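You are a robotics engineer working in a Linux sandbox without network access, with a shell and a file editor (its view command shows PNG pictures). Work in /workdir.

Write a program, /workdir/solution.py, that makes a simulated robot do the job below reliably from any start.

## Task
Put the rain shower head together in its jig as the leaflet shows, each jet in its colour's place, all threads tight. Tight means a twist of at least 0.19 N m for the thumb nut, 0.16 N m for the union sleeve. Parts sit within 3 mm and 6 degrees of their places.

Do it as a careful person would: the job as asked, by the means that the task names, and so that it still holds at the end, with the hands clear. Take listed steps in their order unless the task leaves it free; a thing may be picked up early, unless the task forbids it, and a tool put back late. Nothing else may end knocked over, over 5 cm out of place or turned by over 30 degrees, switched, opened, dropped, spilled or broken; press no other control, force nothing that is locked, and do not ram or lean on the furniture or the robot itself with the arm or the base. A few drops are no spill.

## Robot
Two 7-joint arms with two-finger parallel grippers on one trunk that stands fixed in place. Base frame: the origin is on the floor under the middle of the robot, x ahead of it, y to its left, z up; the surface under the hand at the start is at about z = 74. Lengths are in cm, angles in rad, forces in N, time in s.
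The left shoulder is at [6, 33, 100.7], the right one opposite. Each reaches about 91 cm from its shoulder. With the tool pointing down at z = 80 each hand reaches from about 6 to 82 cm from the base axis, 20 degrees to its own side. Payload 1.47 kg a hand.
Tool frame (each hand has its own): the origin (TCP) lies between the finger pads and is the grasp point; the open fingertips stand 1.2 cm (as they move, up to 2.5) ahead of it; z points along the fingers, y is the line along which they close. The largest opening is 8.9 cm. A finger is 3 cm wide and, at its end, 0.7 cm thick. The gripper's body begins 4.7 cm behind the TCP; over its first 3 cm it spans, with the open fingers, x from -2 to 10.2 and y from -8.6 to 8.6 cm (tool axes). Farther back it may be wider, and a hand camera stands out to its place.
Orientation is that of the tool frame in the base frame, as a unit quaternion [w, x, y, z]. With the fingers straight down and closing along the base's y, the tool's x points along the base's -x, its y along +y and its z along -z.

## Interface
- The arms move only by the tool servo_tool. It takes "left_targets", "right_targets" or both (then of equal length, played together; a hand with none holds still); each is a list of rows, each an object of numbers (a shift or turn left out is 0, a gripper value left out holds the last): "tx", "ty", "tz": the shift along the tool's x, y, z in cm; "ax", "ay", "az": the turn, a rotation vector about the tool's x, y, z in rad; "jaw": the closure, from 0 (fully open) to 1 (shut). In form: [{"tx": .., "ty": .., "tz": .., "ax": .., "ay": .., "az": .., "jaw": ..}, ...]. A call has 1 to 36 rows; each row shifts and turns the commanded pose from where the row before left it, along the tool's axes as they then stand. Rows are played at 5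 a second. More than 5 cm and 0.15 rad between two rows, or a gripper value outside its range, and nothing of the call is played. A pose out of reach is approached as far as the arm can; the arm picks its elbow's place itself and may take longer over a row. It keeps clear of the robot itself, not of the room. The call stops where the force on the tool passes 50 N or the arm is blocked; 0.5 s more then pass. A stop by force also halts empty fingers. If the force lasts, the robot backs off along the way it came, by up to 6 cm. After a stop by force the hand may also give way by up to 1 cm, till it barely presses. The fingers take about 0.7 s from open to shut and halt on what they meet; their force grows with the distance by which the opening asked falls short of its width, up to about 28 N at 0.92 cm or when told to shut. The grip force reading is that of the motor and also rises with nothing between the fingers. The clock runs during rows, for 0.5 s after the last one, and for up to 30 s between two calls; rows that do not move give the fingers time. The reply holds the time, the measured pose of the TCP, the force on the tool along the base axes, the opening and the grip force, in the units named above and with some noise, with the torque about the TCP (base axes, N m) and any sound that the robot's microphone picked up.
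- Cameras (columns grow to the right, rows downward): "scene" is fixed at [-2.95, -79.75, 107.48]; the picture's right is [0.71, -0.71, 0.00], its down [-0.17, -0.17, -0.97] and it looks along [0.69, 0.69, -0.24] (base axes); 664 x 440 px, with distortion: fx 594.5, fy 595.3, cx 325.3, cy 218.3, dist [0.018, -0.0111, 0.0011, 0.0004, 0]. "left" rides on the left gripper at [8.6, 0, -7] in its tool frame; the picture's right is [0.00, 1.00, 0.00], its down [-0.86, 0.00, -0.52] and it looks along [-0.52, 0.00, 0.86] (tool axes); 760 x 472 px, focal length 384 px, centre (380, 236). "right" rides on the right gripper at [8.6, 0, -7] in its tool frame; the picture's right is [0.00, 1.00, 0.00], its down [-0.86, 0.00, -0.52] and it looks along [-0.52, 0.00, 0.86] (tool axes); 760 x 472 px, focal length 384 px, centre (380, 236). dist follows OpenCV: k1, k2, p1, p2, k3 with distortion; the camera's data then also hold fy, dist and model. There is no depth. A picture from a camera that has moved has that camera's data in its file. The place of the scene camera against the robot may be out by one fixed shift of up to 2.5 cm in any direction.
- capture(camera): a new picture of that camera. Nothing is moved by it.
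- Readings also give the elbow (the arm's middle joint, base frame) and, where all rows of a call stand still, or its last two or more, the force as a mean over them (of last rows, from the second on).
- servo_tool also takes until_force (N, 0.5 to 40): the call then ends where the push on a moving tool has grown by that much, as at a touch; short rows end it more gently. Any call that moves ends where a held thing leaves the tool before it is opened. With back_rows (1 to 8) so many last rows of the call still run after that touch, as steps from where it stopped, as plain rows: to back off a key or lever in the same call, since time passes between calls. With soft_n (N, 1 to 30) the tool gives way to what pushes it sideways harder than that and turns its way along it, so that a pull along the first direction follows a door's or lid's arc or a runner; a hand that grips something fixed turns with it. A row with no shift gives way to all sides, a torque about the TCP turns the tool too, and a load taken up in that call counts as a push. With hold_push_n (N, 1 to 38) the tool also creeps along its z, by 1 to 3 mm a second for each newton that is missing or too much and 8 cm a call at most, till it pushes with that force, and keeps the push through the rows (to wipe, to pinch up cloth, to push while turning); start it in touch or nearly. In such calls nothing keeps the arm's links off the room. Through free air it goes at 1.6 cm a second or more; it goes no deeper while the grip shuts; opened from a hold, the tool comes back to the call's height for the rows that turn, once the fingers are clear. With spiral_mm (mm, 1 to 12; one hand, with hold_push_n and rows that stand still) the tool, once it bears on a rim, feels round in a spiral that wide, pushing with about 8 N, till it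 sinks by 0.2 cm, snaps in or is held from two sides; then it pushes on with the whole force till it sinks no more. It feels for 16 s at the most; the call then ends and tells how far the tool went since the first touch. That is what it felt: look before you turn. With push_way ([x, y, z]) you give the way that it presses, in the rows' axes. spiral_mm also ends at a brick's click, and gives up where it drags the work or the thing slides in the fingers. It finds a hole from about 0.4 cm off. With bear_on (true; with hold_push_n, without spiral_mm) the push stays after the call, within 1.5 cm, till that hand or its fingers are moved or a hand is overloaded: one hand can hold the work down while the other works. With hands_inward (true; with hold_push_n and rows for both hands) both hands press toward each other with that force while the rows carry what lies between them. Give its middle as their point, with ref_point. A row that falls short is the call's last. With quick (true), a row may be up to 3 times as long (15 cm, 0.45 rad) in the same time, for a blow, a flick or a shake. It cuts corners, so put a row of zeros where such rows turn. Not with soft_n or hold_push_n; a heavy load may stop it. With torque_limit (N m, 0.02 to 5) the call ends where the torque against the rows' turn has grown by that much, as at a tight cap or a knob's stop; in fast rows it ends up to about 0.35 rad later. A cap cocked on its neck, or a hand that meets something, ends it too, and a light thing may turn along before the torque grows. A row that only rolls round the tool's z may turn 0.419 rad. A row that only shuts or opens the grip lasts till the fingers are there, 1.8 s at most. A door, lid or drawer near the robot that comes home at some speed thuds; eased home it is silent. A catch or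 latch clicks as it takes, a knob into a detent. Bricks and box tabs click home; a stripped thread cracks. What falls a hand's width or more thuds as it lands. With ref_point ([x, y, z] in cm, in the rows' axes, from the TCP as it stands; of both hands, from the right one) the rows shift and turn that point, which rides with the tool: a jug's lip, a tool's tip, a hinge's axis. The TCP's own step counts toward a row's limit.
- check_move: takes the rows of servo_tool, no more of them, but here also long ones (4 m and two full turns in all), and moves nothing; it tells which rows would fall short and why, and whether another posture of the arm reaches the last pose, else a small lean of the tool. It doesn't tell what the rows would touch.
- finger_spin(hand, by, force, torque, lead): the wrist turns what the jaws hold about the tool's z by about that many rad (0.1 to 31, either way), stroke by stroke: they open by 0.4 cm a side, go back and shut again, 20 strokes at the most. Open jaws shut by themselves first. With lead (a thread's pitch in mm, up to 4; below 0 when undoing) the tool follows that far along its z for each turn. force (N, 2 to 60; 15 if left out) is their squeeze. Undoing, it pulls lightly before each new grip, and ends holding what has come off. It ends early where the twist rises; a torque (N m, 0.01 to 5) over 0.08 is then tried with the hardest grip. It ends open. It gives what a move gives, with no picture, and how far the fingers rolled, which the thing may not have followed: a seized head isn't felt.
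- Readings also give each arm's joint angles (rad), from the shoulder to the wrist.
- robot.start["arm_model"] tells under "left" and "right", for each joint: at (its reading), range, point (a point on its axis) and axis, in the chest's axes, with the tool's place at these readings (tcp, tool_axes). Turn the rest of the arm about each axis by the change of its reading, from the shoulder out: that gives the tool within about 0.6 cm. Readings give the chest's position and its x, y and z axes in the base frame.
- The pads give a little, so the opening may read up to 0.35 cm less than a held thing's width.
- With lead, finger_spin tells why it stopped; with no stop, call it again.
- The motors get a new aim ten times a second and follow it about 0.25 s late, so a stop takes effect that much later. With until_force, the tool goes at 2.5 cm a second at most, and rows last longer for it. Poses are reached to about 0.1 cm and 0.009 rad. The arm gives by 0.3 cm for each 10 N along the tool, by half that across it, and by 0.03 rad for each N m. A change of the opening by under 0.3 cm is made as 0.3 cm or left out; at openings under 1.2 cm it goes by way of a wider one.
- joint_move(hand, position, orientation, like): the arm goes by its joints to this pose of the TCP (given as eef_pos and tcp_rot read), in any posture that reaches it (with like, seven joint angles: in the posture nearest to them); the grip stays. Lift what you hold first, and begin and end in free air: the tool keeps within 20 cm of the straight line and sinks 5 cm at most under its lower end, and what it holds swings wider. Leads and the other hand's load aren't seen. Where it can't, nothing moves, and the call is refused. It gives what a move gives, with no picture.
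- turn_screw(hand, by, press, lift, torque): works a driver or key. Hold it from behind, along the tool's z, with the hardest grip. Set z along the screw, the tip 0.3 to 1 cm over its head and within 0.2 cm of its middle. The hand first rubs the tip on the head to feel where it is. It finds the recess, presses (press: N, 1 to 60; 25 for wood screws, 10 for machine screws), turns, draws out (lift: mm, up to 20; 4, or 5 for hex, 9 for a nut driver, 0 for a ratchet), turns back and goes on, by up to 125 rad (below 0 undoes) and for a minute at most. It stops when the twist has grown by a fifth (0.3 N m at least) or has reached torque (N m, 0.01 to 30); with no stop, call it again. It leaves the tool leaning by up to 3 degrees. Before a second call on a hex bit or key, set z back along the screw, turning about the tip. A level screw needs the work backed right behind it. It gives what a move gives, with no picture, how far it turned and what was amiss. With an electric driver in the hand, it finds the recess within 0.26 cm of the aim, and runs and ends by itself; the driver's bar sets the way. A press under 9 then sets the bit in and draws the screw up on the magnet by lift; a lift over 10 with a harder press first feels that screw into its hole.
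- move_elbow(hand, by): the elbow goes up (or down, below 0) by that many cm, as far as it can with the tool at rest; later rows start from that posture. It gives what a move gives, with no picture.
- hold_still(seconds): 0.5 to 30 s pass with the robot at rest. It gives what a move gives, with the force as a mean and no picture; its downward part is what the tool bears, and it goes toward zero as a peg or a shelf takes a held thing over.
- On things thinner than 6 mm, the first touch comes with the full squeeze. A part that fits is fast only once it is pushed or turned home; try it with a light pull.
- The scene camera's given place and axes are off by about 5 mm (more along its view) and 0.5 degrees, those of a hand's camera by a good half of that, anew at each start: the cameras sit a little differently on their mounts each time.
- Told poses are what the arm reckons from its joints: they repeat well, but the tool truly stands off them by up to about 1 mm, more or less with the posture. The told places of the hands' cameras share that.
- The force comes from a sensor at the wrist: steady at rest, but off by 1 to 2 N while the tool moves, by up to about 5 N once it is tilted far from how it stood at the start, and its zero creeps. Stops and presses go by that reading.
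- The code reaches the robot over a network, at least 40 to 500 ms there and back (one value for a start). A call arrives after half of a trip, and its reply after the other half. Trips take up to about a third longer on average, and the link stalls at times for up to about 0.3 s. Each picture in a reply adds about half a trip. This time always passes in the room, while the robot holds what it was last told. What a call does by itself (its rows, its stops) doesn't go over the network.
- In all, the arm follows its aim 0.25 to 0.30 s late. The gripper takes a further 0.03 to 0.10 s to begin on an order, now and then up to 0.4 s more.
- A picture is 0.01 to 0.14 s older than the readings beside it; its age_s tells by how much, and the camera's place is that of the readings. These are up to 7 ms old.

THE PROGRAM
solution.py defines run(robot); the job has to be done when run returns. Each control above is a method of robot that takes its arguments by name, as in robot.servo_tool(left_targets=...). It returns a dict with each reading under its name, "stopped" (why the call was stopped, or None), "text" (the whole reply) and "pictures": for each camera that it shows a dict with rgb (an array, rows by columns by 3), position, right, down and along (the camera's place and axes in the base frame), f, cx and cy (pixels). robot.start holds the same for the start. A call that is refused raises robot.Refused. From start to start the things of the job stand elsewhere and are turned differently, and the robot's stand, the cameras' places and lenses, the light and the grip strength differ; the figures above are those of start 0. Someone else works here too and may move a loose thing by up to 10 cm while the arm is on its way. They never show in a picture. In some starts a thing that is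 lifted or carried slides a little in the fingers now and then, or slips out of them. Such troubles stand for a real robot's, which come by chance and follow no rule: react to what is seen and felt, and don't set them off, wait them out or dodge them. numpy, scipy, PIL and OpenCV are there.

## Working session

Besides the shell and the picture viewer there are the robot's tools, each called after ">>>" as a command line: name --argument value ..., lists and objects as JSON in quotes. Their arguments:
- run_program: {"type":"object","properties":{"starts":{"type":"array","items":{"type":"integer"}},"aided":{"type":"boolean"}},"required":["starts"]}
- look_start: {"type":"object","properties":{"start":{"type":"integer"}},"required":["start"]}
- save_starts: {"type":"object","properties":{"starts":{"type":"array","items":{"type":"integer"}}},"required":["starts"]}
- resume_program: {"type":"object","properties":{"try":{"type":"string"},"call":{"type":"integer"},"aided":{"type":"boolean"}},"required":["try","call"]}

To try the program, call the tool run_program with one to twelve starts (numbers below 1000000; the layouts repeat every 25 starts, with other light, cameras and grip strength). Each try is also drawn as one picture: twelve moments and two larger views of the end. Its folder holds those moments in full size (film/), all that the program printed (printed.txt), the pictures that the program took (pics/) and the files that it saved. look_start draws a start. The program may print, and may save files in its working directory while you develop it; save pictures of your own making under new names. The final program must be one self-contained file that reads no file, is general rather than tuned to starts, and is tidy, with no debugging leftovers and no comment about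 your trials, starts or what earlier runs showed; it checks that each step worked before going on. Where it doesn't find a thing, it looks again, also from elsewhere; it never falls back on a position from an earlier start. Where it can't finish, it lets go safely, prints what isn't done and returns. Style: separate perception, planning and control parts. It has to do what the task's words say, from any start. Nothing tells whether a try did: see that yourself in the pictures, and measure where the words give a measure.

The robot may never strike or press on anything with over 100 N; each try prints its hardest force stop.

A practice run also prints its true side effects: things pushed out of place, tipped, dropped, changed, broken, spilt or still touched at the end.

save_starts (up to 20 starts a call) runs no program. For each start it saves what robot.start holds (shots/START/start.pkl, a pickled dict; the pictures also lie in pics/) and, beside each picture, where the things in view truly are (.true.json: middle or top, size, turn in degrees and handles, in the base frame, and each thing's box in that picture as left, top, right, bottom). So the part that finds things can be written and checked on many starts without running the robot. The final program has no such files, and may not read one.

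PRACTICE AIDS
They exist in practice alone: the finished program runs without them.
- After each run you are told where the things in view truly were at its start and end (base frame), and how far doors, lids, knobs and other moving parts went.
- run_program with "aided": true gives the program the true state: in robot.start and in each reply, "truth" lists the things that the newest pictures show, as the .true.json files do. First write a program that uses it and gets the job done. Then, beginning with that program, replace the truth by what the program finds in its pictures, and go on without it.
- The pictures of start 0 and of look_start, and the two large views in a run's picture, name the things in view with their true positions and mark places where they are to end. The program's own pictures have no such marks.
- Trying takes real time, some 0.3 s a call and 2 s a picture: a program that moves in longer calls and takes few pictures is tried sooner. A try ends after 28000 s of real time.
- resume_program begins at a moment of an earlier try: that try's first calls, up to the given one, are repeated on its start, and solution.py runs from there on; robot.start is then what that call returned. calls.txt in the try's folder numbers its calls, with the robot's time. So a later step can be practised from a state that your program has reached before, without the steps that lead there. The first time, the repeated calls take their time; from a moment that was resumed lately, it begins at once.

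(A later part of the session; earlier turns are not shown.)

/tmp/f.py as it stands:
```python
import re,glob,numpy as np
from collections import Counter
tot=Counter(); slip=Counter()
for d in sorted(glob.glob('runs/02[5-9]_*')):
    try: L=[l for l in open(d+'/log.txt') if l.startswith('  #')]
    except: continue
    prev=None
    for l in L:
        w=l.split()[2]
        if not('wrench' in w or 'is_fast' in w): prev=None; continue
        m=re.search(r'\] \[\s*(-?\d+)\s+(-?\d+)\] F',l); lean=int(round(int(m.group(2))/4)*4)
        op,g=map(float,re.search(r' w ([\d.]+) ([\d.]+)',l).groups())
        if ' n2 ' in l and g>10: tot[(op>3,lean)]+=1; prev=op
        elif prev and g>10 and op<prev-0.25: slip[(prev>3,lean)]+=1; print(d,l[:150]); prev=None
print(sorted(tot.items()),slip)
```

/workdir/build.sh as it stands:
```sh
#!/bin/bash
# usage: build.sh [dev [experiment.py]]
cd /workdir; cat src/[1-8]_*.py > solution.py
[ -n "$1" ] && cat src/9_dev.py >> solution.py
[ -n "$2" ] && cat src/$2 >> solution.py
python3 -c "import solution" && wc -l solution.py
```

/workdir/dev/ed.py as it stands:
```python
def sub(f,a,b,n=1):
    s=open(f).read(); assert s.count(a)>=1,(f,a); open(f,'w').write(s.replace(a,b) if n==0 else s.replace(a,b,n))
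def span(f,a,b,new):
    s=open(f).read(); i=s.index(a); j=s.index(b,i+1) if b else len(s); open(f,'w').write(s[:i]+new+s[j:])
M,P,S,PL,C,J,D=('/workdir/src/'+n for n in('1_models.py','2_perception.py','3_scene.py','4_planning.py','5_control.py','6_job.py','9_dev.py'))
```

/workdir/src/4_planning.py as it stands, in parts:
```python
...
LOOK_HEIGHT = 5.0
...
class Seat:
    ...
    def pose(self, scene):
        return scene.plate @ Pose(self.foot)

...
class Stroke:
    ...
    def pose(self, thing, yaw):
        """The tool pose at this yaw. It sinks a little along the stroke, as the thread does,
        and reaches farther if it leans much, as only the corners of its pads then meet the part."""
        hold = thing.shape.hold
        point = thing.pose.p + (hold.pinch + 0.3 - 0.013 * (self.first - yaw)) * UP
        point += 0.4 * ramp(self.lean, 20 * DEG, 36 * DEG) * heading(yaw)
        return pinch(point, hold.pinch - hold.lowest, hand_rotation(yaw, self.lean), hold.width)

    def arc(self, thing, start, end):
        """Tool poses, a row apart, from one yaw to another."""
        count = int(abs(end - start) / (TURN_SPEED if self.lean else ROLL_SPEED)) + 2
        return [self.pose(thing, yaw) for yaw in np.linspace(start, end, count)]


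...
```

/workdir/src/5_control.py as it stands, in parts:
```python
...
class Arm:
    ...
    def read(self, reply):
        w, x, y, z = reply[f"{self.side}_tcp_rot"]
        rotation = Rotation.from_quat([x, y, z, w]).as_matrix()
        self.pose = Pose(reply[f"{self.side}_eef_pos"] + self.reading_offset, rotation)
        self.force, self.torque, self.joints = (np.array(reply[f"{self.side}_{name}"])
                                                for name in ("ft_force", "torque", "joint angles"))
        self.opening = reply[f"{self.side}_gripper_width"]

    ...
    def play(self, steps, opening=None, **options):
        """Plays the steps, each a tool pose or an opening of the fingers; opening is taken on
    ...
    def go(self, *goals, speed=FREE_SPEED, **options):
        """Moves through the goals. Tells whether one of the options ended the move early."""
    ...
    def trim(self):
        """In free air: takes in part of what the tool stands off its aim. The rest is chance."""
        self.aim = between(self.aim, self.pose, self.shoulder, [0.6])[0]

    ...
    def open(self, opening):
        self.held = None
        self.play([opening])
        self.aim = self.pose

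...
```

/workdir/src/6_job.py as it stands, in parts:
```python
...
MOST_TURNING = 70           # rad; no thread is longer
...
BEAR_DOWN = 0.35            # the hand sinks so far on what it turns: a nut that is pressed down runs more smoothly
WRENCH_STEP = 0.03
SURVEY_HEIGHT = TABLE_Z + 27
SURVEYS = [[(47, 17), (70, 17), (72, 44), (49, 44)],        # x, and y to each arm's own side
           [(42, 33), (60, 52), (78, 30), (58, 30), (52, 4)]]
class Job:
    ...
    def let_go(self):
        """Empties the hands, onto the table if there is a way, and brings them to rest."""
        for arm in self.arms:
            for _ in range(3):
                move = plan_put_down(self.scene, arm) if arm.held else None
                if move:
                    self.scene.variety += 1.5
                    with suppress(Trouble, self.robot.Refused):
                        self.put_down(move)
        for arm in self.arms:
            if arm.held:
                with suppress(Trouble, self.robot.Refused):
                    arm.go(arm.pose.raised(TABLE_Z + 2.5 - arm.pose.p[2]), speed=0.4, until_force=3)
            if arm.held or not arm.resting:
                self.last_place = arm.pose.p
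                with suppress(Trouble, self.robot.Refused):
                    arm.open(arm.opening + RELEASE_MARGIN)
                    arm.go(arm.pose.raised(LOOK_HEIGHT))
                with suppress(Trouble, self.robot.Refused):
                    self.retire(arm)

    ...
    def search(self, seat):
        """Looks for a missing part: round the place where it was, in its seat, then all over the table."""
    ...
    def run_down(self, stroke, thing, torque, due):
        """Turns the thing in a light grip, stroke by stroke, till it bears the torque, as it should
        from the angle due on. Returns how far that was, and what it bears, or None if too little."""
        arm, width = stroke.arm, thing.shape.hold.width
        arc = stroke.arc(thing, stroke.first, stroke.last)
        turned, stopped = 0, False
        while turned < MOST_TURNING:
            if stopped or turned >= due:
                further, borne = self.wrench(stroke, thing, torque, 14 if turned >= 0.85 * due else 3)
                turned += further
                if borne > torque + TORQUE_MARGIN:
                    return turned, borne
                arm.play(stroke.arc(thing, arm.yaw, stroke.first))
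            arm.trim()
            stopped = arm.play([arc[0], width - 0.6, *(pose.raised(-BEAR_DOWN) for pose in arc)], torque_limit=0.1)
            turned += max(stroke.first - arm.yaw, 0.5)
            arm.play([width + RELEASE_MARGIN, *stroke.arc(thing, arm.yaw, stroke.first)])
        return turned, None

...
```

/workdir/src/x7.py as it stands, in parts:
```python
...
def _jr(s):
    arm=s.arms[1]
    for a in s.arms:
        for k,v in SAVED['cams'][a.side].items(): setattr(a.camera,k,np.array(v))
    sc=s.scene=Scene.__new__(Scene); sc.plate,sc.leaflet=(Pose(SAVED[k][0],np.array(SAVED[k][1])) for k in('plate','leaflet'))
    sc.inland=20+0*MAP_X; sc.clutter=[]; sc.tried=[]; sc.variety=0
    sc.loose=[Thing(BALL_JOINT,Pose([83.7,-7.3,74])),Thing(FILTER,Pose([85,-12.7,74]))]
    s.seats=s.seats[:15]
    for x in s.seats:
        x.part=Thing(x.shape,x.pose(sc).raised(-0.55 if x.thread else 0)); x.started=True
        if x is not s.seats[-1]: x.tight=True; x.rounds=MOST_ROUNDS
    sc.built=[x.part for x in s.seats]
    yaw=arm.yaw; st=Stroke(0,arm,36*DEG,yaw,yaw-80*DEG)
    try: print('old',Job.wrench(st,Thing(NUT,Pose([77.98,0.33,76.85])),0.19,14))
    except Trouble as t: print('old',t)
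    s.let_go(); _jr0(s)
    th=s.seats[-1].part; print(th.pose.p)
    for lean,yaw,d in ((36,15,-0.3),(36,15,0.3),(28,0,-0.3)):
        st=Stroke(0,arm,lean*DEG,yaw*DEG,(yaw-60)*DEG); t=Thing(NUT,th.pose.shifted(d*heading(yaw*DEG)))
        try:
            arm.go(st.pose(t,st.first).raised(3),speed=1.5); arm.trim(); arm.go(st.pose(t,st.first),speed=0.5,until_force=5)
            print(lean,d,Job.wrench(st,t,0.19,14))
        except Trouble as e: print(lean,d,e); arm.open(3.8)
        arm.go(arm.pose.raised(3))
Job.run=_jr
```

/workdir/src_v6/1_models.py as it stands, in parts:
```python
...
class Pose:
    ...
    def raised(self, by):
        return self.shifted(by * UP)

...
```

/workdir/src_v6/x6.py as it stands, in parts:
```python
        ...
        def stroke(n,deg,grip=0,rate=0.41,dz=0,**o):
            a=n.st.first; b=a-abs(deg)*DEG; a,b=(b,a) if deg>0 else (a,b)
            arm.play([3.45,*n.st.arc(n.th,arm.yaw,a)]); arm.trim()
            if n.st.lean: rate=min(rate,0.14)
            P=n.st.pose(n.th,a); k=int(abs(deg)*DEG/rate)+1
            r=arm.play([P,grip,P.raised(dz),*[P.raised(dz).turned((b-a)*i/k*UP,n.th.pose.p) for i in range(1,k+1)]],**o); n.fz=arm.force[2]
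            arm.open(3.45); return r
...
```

```bash
cd /workdir && cut -c1-220 runs/033_start506/log.txt
```

```text
  #1 1895.3 wrench l n2  [77.14 0.26 80.29] [16 36] F [-1.3 -0.1  0.8] Tz 0.27 w 2.49 26.9 J [ 0.8  1.1 -0.5  1.1 -0.1  0.6  1. ]   
  #2 1896.4 wrench l n1  [77.14 0.26 80.29] [16 36] F [-3.2  1.2  4. ] Tz 0.29 w 2.49 26.7 J [ 0.8  1.1 -0.5  1.1 -0.1  0.6  1. ]   
  #3 1897.4 wrench l n1  [77.12 0.28 80.29] [14 37] F [-1.6  0.2  3.7] Tz 0.4 w 2.49 27.0 J [ 0.8  1.1 -0.5  1.1 -0.1  0.5  1. ]   
  #4 1898.5 wrench l n1  [77.11 0.31 80.30] [13 36] F [-5.2  1.3  5.1] Tz 0.44 w 2.49 27.1 J [ 0.8  1.1 -0.5  1.1 -0.1  0.5  0.9]   
  #5 1899.5 wrench l n1  [77.08 0.34 80.28] [11 36] F [-5.4  1.   4.9] Tz 0.48 w 2.49 26.8 J [ 0.8  1.1 -0.5  1.2 -0.1  0.5  0.9]   
  #6 1900.6 wrench l n1  [77.05 0.37 80.29] [ 9 36] F [-5.7  1.7  5.1] Tz 0.43 w 2.49 27.3 J [ 0.8  1.1 -0.5  1.2 -0.1  0.5  0.9]   
  #7 1901.7 wrench l n1  [77.02 0.41 80.31] [ 7 36] F [-6.5  1.8  5.2] Tz 0.41 w 2.49 26.6 J [ 0.8  1.1 -0.5  1.2 -0.1  0.4  0.8]   
  #8 1902.7 wrench l n1  [76.98 0.44 80.32] [ 6 36] F [-6.5  2.4  5.5] Tz 0.25 w 2.49 26.5 J [ 0.8  1.1 -0.4  1.2 -0.1  0.4  0.8]   
  #9 1903.8 wrench l n1  [76.82 0.44 80.85] [ 4 36] F [-12.7   4.2  11.8] Tz 0.27 w 1.71 26.2 J [ 0.8  1.  -0.4  1.3 -0.1  0.4  0.8]   
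  #10 1906.3 wrench l n1  [76.72 0.23 81.09] [ 4 36] F [ 0.6 -2.3 -0.4] Tz 0.17 w 3.39 0.1 J [ 0.8  1.  -0.4  1.3 -0.1  0.4  0.8]   
old the fingers have slipped off it
  #11 1907.5 let_go l n1  [76.73 0.23 81.10] [ 4 36] F [ 0.7 -2.2 -0.5] Tz 0.16 w 4.29 0.0 J [ 0.8  1.  -0.4  1.3 -0.1  0.4  0.8]   
  #12 1909.0 let_go l n3  [77.13 0.42 84.96] [ 4 36] F [ 0.7 -2.3 -0.5] Tz 0.17 w 4.29 0.0 J [ 0.8  1.  -0.4  1.2 -0.1  0.5  0.7]   
  #13 1913.2 let_go/retire l n16  [59.81 56.33 88.68] [20  0] F [ 0.2 -0.2  0.2] Tz -0.02 w 4.29 0.0 J [-0.1  0.5 -0.3  1.6  0.2  1.  -0.2]   
Traceback (most recent call last):
  File "solution.py", line 2188, in run
    try: _run(Spy(robot))
         ~~~~^^^^^^^^^^^^
  File "solution.py", line 2101, in run
    job.run()
    ~~~~~~~^^
  File "solution.py", line 2238, in _jr
    s.let_go(); _jr0(s)
                ~~~~^^^
  File "solution.py", line 1614, in run
    self.get_bearings()
    ~~~~~~~~~~~~~~~~~^^
  File "solution.py", line 1762, in get_bearings
    views = [View(self.robot.start["pictures"][arm.side], arm.camera, arm.opening) for arm in self.arms]
                  ~~~~~~~~~~~~~~~~~~~~~~~~~~~~^^^^^^^^^^
KeyError: 'right'
real 39.337178468704224 cpu 0.526766414
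```

```bash
cd /workdir && cat > /tmp/e.py <<'E'
exec(open('/workdir/dev/ed.py').read())
sub(J,'''                    arm.go(arm.pose.raised(LOOK_HEIGHT))
                with suppress''','''                    arm.go(arm.pose.raised(LOOK_HEIGHT))
                    arm.trim()
                with suppress''')
sub('/workdir/src/x7.py','    arm=s.arms[1]\n','    arm=s.arms[1]; s.get_bearings=lambda:None\n')
E
python /tmp/e.py && ./build.sh dev x7.py
```

```text
2248 solution.py
```

>>> resume_program --try "031_start506" --call 994

```text
start 506: the program ran to its end; ended at 2200 s after 223 calls; force stops 0; side effects: none; picture: runs/034_start506/film.png
truly, at the start (base frame, cm): rain jet middle [53.5, 29.9, 75.0], turned 147.0 degrees; mist jet middle [63.5, 35.5, 75.0], turned -23.0 degrees; rain jet middle [59.7, 24.1, 75.0], turned -68.0 degrees; mist jet middle [53.9, -12.3, 75.0], turned -38.0 degrees; massage jet middle [68.7, 24.5, 75.0], turned 78.0 degrees; mist jet middle [59.7, 30.0, 75.0], turned 20.0 degrees; rain jet middle [59.9, 51.9, 75.0], turned -151.0 degrees; mist jet middle [66.3, 49.2, 75.0], turned -129.0 degrees; rain jet middle [56.3, 14.9, 75.0], turned 84.0 degrees; seal frame middle [70.6, -15.4, 74.8], turned -115.0 degrees; back cover middle [79.4, 41.2, 75.9], turned 8.0 degrees; flow limiter middle [56.3, -30.0, 74.8], turned -47.0 degrees; ball joint middle [83.7, -7.3, 76.3], turned 11.0 degrees; inlet filter middle [85.0, -12.7, 75.0], turned 46.0 degrees; thumb nut middle [54.4, 8.3, 74.8], turned 85.0 degrees; thumb nut middle [55.0, 2.4, 74.8], turned -44.0 degrees
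truly, at the end (base frame, cm): back cover middle [71.8, 6.9, 77.4], turned 0.0 degrees; flow limiter middle [56.3, -30.0, 74.8], turned -47.0 degrees; ball joint middle [83.7, -7.3, 76.3], turned 11.0 degrees; inlet filter middle [85.0, -12.7, 75.0], turned 46.0 degrees; thumb nut middle [78.2, 13.2, 77.6], turned -88.0 degrees; thumb nut middle [65.6, 13.2, 77.6], turned 135.0 degrees; thumb nut middle [65.6, 0.6, 77.6], turned 44.0 degrees; thumb nut middle [78.2, 0.6, 77.6], turned 175.0 degrees; union sleeve middle [59.7, -43.3, 75.8], turned -92.0 degrees; fittings block middle [70.8, -34.0, 74.8], turned -90.0 degrees
left 0 real 690
```

```bash
cd /workdir; grep -v "^  #" runs/034_start506/log.txt | cut -c1-200; grep "^  #" runs/034_start506/log.txt | sed -n 10,34p | cut -c1-130; sed -i 's/029_\*/034_*/' /tmp/f.py; cat > /tmp/f2.py <<'E'
import re,numpy as np
L=[l for l in open('runs/034_start506/log.txt') if l.startswith('  #')]
n=np.linalg.norm([np.array(re.search(r' F \[([^\]]*)\]',l).group(1).split(),float) for l in L],axis=1)
for i in np.argsort(-n)[:5]: print(L[i][:120])
E
python /tmp/f2.py
```

```text
old the fingers have slipped off it
 SEE #19 tighten thumb nut [78.31 0.11 76.69] tilt 0.0 yaw 0.0 score 0.81 d [0.15 -0.12 -0.21] 
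 SEE #19 tighten thumb nut [78.32 0.03 77.05] tilt 0.0 yaw -0.0 score 0.70 d [0.16 -0.19 -0.40] 
 BORE 0.03 0.10376837902471497 0.00 10/39 28/43 25/49 23/49 26/49 20/49 19/49 18/49 14/49 12/49 11/49 -2/49 1/49 3/43 2/43 -7/40 -5/40 -9/37 -8/37
 BORE 0.12 0.11591873704654751 0.00 12/48 30/43 35/49 32/49 32/49 29/49 26/49 22/49 19/49 20/49 16/49 16/49 9/49 9/43 2/43 3/43 -2/40 -8/40 -9/37 -1/31 3/31 12/31
 BORE 0.04 0.1405618165452427 0.00 14/48 33/43 30/43 26/49 29/49 30/49 25/49 21/49 24/49 21/49 18/49 18/49 11/49 10/49 -0/43 4/43 1/43 -0/40 -9/37 -17/37 0/31
 BORE 0.10 0.13489895200562865 0.00 13/39 38/43 38/43 35/43 29/49 31/49 30/49 25/49 26/49 21/49 21/49 19/49 18/49 12/49 7/49 2/43 3/43 -1/40 -7/40 -8/37 -6/37 2/31 10/31
 BORE 0.22 0.12683081401112092 0.00 13/39 37/40 36/43 37/43 33/43 35/49 27/49 30/49 24/49 23/49 24/49 20/49 16/49 16/49 12/49 11/49 -3/43 5/43 -2/40 -7/40 -6/37 -9/37 2/31 13/31 22/31
 BORE 0.34 0.33917990944445486 0.00 -0/39 34/40 24/40
turned 5.2 0.33917990944445486
thumb nut: bears 0.34 N m after 0.8 turns
 SEE #167 tighten thumb nut [78.28 0.11 76.75] tilt 0.0 yaw 0.0 score 0.79 d [-0.03 0.00 -0.15] 
 SEE #167 tighten thumb nut [78.30 0.12 77.00] tilt 0.0 yaw 0.0 score 0.74 d [-0.00 0.02 -0.45] 
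 BACK True 23/43
 BORE 0.33 0.3306750632616605 0.00 -0/45 33/40 27/40
turned 0.0 0.3306750632616605
thumb nut: bears 0.33 N m after 0.0 turns
thumb nut: fitted
[78.28  0.11 76.9 ]
 BORE 0.36 0.36129899050894065 0.00 2/39 36/40 27/40
36 -0.3 (0.0, np.float64(0.36129899050894065))
 BORE 0.32 0.32460054277631045 0.00 0/39 30/37 32/40 22/40
36 0.3 (0.0, np.float64(0.32460054277631045))
 BORE 0.32 0.3151290791606905 0.00 8/48 23/49 22/49 22/49 20/49 14/49 14/49 2/49 7/43 5/43 1/43 -1/40 -5/40 -7/37 -3/31 12/31 22/31 32/31 30/37
28 -0.3 (0.0, np.float64(0.3151290791606905))
real 690.3524312973022 cpu 2.100939453
  #10 1906.3 wrench l n1  [76.72 0.23 81.09] [ 4 36] F [ 0.6 -2.3 -0.4] Tz 0.17 w 3.39 0.1 J [ 0.8  1.  -0.4  1.3 -0.1  0.4  0.8] 
  #11 1907.5 let_go l n1  [76.73 0.23 81.10] [ 4 36] F [ 0.7 -2.2 -0.5] Tz 0.16 w 4.29 0.0 J [ 0.8  1.  -0.4  1.3 -0.1  0.4  0.8] 
  #12 1909.1 let_go l n3  [77.14 0.40 84.93] [ 4 36] F [ 0.7 -2.2 -0.5] Tz 0.17 w 4.29 0.0 J [ 0.8  1.  -0.4  1.2 -0.1  0.5  0.7] 
  #13 1913.3 let_go/retire l n16  [59.48 56.15 89.35] [20  0] F [ 0.4 -0.3  0.2] Tz -0.02 w 4.29 0.0 J [-0.1  0.5 -0.4  1.7  0.2  
  #14 1917.4 tighten/travel l n16  [78.04 0.68 84.47] [-64  36] F [ 0.5  0.2 -0.1] Tz -0.06 w 3.39 0.1 J [ 0.1  1.1  0.3  1.   0.3
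  #15 1918.5 tighten l n1  [78.06 0.74 84.46] [-64  36] F [ 0.5  0.1 -0.2] Tz -0.06 w 3.39 0.0 J [ 0.1  1.1  0.3  1.   0.3  0.7 -1
  #17 1922.7 tighten/travel l n14  [77.76 0.12 84.73] [15 36] F [ 0.7 -2.5 -0.3] Tz 0.19 w 3.39 0.1 J [ 0.9  1.1 -0.7  1.1  0.3  0
  #18 1923.8 tighten l n1  [77.76 0.12 84.75] [15 36] F [ 0.7 -2.6 -0.4] Tz 0.21 w 3.39 0.2 J [ 0.9  1.1 -0.7  1.1  0.3  0.6  0.8]
  #20 1927.4 tighten l n11 {'until_force': 5} [77.83 -0.02 80.27] [15 36] F [ 0.6 -2.5 -0.3] Tz 0.2 w 3.39 0.1 J [ 0.9  1.2 -0.7  
  #21 1929.8 tighten/wrench l n2  [77.81 -0.00 80.28] [16 36] F [-1.2 -0.6  0.4] Tz 0.23 w 2.43 26.6 J [ 0.9  1.2 -0.7  1.1  0.3  
  #22 1930.8 tighten/wrench l n1  [77.81 -0.00 80.28] [16 36] F [-3.1  0.8  3.8] Tz 0.25 w 2.43 26.7 J [ 0.9  1.2 -0.8  1.   0.3  
  #23 1931.9 tighten/wrench l n1  [77.82 0.02 80.28] [14 36] F [-3.1  0.6  3.5] Tz 0.39 w 2.43 27.0 J [ 0.9  1.2 -0.7  1.1  0.3  0
  #24 1932.9 tighten/wrench l n1  [77.85 0.03 80.26] [13 36] F [-2.3  0.4  3.4] Tz 0.36 w 2.49 27.1 J [ 0.9  1.2 -0.7  1.1  0.3  0
  #25 1934.0 tighten/wrench l n1  [77.88 0.05 80.26] [11 36] F [-2.7  0.6  3.3] Tz 0.34 w 2.49 27.3 J [ 0.9  1.2 -0.7  1.1  0.3  0
  #26 1935.2 tighten/wrench l n1  [77.87 0.05 80.25] [ 9 36] F [0.9 0.1 2.9] Tz 0.37 w 2.49 26.5 J [ 0.9  1.2 -0.7  1.1  0.3  0.5 
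  #27 1936.2 tighten/wrench l n1  [77.88 0.06 80.24] [ 7 36] F [-1.6  1.5  3.9] Tz 0.32 w 2.49 27.0 J [ 0.9  1.2 -0.7  1.2  0.3  0
  #28 1937.3 tighten/wrench l n1  [77.89 0.11 80.21] [ 6 36] F [1.  0.  2.3] Tz 0.3 w 2.49 26.9 J [ 0.9  1.1 -0.6  1.2  0.3  0.4  
  #29 1938.4 tighten/wrench l n1  [77.88 0.11 80.20] [ 4 37] F [0.7 0.1 2.8] Tz 0.29 w 2.49 26.9 J [ 0.9  1.1 -0.6  1.2  0.3  0.4 
  #30 1939.4 tighten/wrench l n1  [77.89 0.12 80.18] [ 2 36] F [0.9 0.8 2.8] Tz 0.25 w 2.49 26.9 J [ 0.9  1.1 -0.6  1.2  0.3  0.4 
  #31 1940.4 tighten/wrench l n1  [77.89 0.14 80.18] [ 0 36] F [2.3 0.2 2.4] Tz 0.23 w 2.49 26.8 J [ 0.8  1.1 -0.6  1.2  0.3  0.4 
  #32 1941.5 tighten/wrench l n1  [77.90 0.14 80.17] [-1 36] F [0.  2.  2.8] Tz 0.23 w 2.49 27.2 J [ 0.8  1.1 -0.5  1.2  0.3  0.4 
  #33 1942.7 tighten/wrench l n1  [77.87 0.15 80.17] [-3 36] F [-1.5  2.6  3.7] Tz 0.1 w 2.49 26.6 J [ 0.8  1.1 -0.5  1.2  0.3  0.
  #34 1943.7 tighten/wrench l n1  [77.88 0.16 80.16] [-5 36] F [0.  2.2 3. ] Tz 0.13 w 2.49 26.7 J [ 0.8  1.1 -0.5  1.3  0.3  0.3 
  #35 1944.7 tighten/wrench l n1  [77.88 0.16 80.15] [-7 36] F [-0.8  2.2  3.1] Tz 0.15 w 2.43 27.2 J [ 0.8  1.1 -0.5  1.3  0.3  0
  #36 1945.9 tighten/wrench l n1  [77.87 0.18 80.15] [-8 36] F [1.2 1.1 2.1] Tz 0.13 w 2.43 26.6 J [ 0.8  1.1 -0.4  1.3  0.3  0.3 
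  #9 1903.8 wrench l n1  [76.82 0.44 80.85] [ 4 36] F [-12.7   4.2  11.8] Tz 0.27 w 1.71 26.2 J [ 0.8  1.  -0.4  1.3 -0.
  #8 1902.7 wrench l n1  [76.98 0.44 80.32] [ 6 36] F [-6.5  2.4  5.5] Tz 0.25 w 2.49 26.5 J [ 0.8  1.1 -0.4  1.2 -0.1  
  #7 1901.7 wrench l n1  [77.02 0.41 80.31] [ 7 36] F [-6.5  1.8  5.2] Tz 0.41 w 2.49 26.6 J [ 0.8  1.1 -0.5  1.2 -0.1  
  #6 1900.6 wrench l n1  [77.05 0.37 80.29] [ 9 36] F [-5.7  1.7  5.1] Tz 0.43 w 2.49 27.3 J [ 0.8  1.1 -0.5  1.2 -0.1  
  #200 2171.6 wrench l n1  [77.63 0.13 80.29] [ 0 28] F [-5.7  2.   4.9] Tz 0.08 w 2.49 27.1 J [ 0.7  1.1 -0.4  1.1  0.2
```

```bash
cd /workdir && cat > /tmp/e.py <<'E'
exec(open('/workdir/dev/ed.py').read())
sub(J,'''WRENCH_STEP = 0.03
''','''WRENCH_STEP = 0.03
WRENCH_LAGS = (0, 0.42, 0.21)   # so far along the stroke the hard grips begin in turn, to meet a knurl differently
''')
sub(J,'''        turned, stopped = 0, False
        while turned < MOST_TURNING:
            if stopped or turned >= due:
''','''        turned, stopped, lags = 0, False, itertools.cycle(WRENCH_LAGS)
        while turned < MOST_TURNING:
            if stopped or turned >= due:
                arm.play(stroke.arc(thing, arm.yaw, stroke.first - next(lags)))
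''')
span('/workdir/src/x7.py','    th=s.seats[-1].part','Job.run=_jr','')
E
python /tmp/e.py && ./build.sh dev x7.py
```

```text
2242 solution.py
```

>>> resume_program --try "031_start506" --call 994

```text
start 506: the program ran to its end; ended at 2100 s after 145 calls; force stops 0; side effects: none; picture: runs/035_start506/film.png
truly, at the start (base frame, cm): rain jet middle [53.5, 29.9, 75.0], turned 147.0 degrees; mist jet middle [63.5, 35.5, 75.0], turned -23.0 degrees; rain jet middle [59.7, 24.1, 75.0], turned -68.0 degrees; mist jet middle [53.9, -12.3, 75.0], turned -38.0 degrees; massage jet middle [68.7, 24.5, 75.0], turned 78.0 degrees; mist jet middle [59.7, 30.0, 75.0], turned 20.0 degrees; rain jet middle [59.9, 51.9, 75.0], turned -151.0 degrees; mist jet middle [66.3, 49.2, 75.0], turned -129.0 degrees; rain jet middle [56.3, 14.9, 75.0], turned 84.0 degrees; seal frame middle [70.6, -15.4, 74.8], turned -115.0 degrees; back cover middle [79.4, 41.2, 75.9], turned 8.0 degrees; flow limiter middle [56.3, -30.0, 74.8], turned -47.0 degrees; ball joint middle [83.7, -7.3, 76.3], turned 11.0 degrees; inlet filter middle [85.0, -12.7, 75.0], turned 46.0 degrees; thumb nut middle [54.4, 8.3, 74.8], turned 85.0 degrees; thumb nut middle [55.0, 2.4, 74.8], turned -44.0 degrees
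truly, at the end (base frame, cm): back cover middle [71.9, 6.9, 77.4], turned 0.0 degrees; flow limiter middle [56.3, -30.0, 74.8], turned -47.0 degrees; ball joint middle [83.7, -7.3, 76.3], turned 11.0 degrees; inlet filter middle [85.0, -12.7, 75.0], turned 46.0 degrees; thumb nut middle [78.2, 13.2, 77.6], turned -88.0 degrees; thumb nut middle [65.6, 13.2, 77.6], turned 135.0 degrees; thumb nut middle [65.6, 0.6, 77.6], turned 44.0 degrees; thumb nut middle [78.2, 0.6, 77.6], turned 176.0 degrees; union sleeve middle [59.7, -43.3, 75.8], turned -92.0 degrees; fittings block middle [70.8, -34.0, 74.8], turned -90.0 degrees
left 0 real 390
```

```bash
cd /workdir; grep -v "^  #" runs/035_start506/log.txt | cut -c1-200; grep "^  #" runs/035_start506/log.txt | sed -n 18,110p | awk '{for(i=1;i<=NF;i++) if($i=="Tz") printf "%s:%s/%s ", substr($3,9,2), $(i+1), $(i+3)}'
```

```text
old the fingers have slipped off it
 SEE #19 tighten thumb nut [78.29 0.11 76.68] tilt 0.0 yaw 0.0 score 0.80 d [0.14 -0.12 -0.22] 
 SEE #19 tighten thumb nut [78.31 0.08 76.96] tilt 0.0 yaw 0.0 score 0.77 d [0.16 -0.14 -0.49] 
 BORE 0.09 0.1136319000945227 0.15 11/39 32/43 28/49 27/49 27/49 23/49 20/49 14/49 18/49 14/49 14/49 9/49 9/49 1/43 1/43 -3/40 -5/40 -8/37 -3/31 9/31
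 BORE 0.35 0.3490810126629485 0.00 12/48 5/40 -4/40 -4/37 -5/37 12/31 21/31 30/31 31/31 33/31 35/37 32/37
turned 1.5 0.3490810126629485
thumb nut: bears 0.35 N m after 0.2 turns
 SEE #68 tighten thumb nut [78.29 0.08 76.71] tilt 0.0 yaw -0.0 score 0.82 d [-0.01 -0.03 -0.19] 
 SEE #68 tighten thumb nut [78.32 0.11 77.03] tilt 0.0 yaw -0.0 score 0.75 d [0.03 0.00 -0.42] 
 BACK True 32/43
 BORE 0.17 0.14673433775320124 0.15 15/45 45/40 42/40 37/43 35/43 30/43 30/49 29/49 28/49 29/49 25/49 23/49 18/49 15/49 17/49 13/49 9/49 5/43 4/43 1/40 -3/40 -8/37 -9/37 10/31 17/31
 BORE 0.37 0.36725423988727335 0.00 6/45 12/49 12/49 3/43 7/43 -2/40 -3/40 -7/37 -5/31 11/31 19/31 26/31 37/37 36/37
turned 1.5 0.36725423988727335
thumb nut: bears 0.37 N m after 0.2 turns
 SEE #129 tighten thumb nut [78.29 0.07 76.69] tilt 0.0 yaw -0.0 score 0.77 d [0.01 -0.01 -0.21] 
 SEE #129 tighten thumb nut [78.31 -0.03 77.26] tilt 0.0 yaw 0.0 score 0.58 d [0.02 -0.11 -0.19] 
 BACK True 21/43
 BORE 0.30 0.3045800351037057 0.00 -1/45 30/37 22/40
turned 0.0 0.3045800351037057
thumb nut: bears 0.30 N m after 0.0 turns
thumb nut: fitted
real 390.0720076560974 cpu 2.165540716
:0.18/3.39 :0.19/3.39 wr:0.19/2.43 wr:0.27/2.43 wr:0.41/2.43 wr:0.37/2.49 wr:0.36/2.49 wr:0.36/2.49 wr:0.32/2.49 wr:0.29/2.49 wr:0.23/2.49 wr:0.27/2.49 wr:0.23/2.49 wr:0.23/2.49 wr:0.18/2.49 wr:0.18/2.49 wr:0.1/2.43 wr:0.1/2.43 wr:0.06/2.4 wr:0.04/2.4 wr:0.01/2.37 wr:0.06/2.31 wr:0.18/2.31 wr:0.08/3.45 :0.17/3.45 :0.1/2.31 :0.15/3.48 :0.13/3.48 wr:0.1/2.43 wr:0.08/2.43 wr:0.08/2.4 wr:-0.01/2.4 wr:-0.01/2.37 wr:-0.02/2.37 wr:0.14/2.31 wr:0.23/2.31 wr:0.32/2.31 wr:0.33/2.31 wr:0.35/2.31 wr:0.37/2.37 wr:0.34/2.37 wr:0.02/3.45 :0.0/3.45 tr:-0.06/3.45 :-0.05/3.45 tr:0.16/3.45 :0.15/3.45 :0.15/3.45 is:0.12/3.45 is:0.06/2.43 is:-0.19/2.43 is:0.07/3.45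 is:0.16/3.45 :0.17/3.45 wr:0.31/2.4 wr:0.3/2.4 wr:0.49/2.4 wr:0.46/2.4 wr:0.4/2.43 wr:0.39/2.43 wr:0.34/2.43 wr:0.33/2.49 wr:0.32/2.49 wr:0.32/2.49 wr:0.32/2.49 wr:0.29/2.49 wr:0.27/2.49 wr:0.22/2.49 wr:0.19/2.49 wr:0.21/2.49 wr:0.17/2.49 wr:0.13/2.49 wr:0.09/2.43 wr:0.08/2.43 wr:0.05/2.4 wr:0.01/2.4 wr:-0.04/2.37 wr:-0.04/2.37 wr:0.15/2.31 wr:0.22/2.31 wr:0.03/3.45 :0.14/3.45 :-0.12/2.4 :0.15/3.45 :0.06/3.45 wr:0.15/2.49 wr:0.11/2.49 wr:0.12/2.49 wr:0.13/2.49 wr:0.04/2.43 wr:0.08/2.43 wr:-0.01/2.4 wr:-0.02/2.4 
```

```bash
cd /workdir && ./build.sh && cp -r src src_v7 && cp solution.py solution_036.py && diff solution_031.py solution.py; awk 'length>120' solution.py | wc -l; python -m pyflakes solution.py 2>&1 | head -3; grep -n "open(\|pickle\|truth" solution.py | grep -v "arm.open\|self.open\|def open"
```

```text
2107 solution.py
1343c1343,1344
<         """The tool pose at this yaw; it sinks a little along the stroke, as the thread does."""
---
>         """The tool pose at this yaw. It sinks a little along the stroke, as the thread does,
>         and reaches farther if it leans much, as only the corners of its pads then meet the part."""
1345a1347
>         point += 0.4 * ramp(self.lean, 20 * DEG, 36 * DEG) * heading(yaw)
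1568a1571,1577
>     def ungrip(self, width):
>         """Opens a hard grip on something fixed. Fingers that slipped off it have thrown the tool off its aim."""
>         slipped = self.opening < width and not self.grips(width)
>         self.open(width + RELEASE_MARGIN)
>         if slipped:
>             raise Trouble("the fingers have slipped off it")
> 
1585a1595
> WRENCH_LAGS = (0, 0.42, 0.21)   # so far along the stroke the hard grips begin in turn, to meet a knurl differently
1725a1736
>                     arm.trim()
2021c2032
<         turned, stopped = 0, False
---
>         turned, stopped, lags = 0, False, itertools.cycle(WRENCH_LAGS)
2023a2035
>                 arm.play(stroke.arc(thing, arm.yaw, stroke.first - next(lags)))
2055c2067
<         arm.open(width + RELEASE_MARGIN)
---
>         arm.ungrip(width)
2072c2084
<         arm.open(width + RELEASE_MARGIN)
---
>         arm.ungrip(width)
0
python3.13: No module named pyflakes
```

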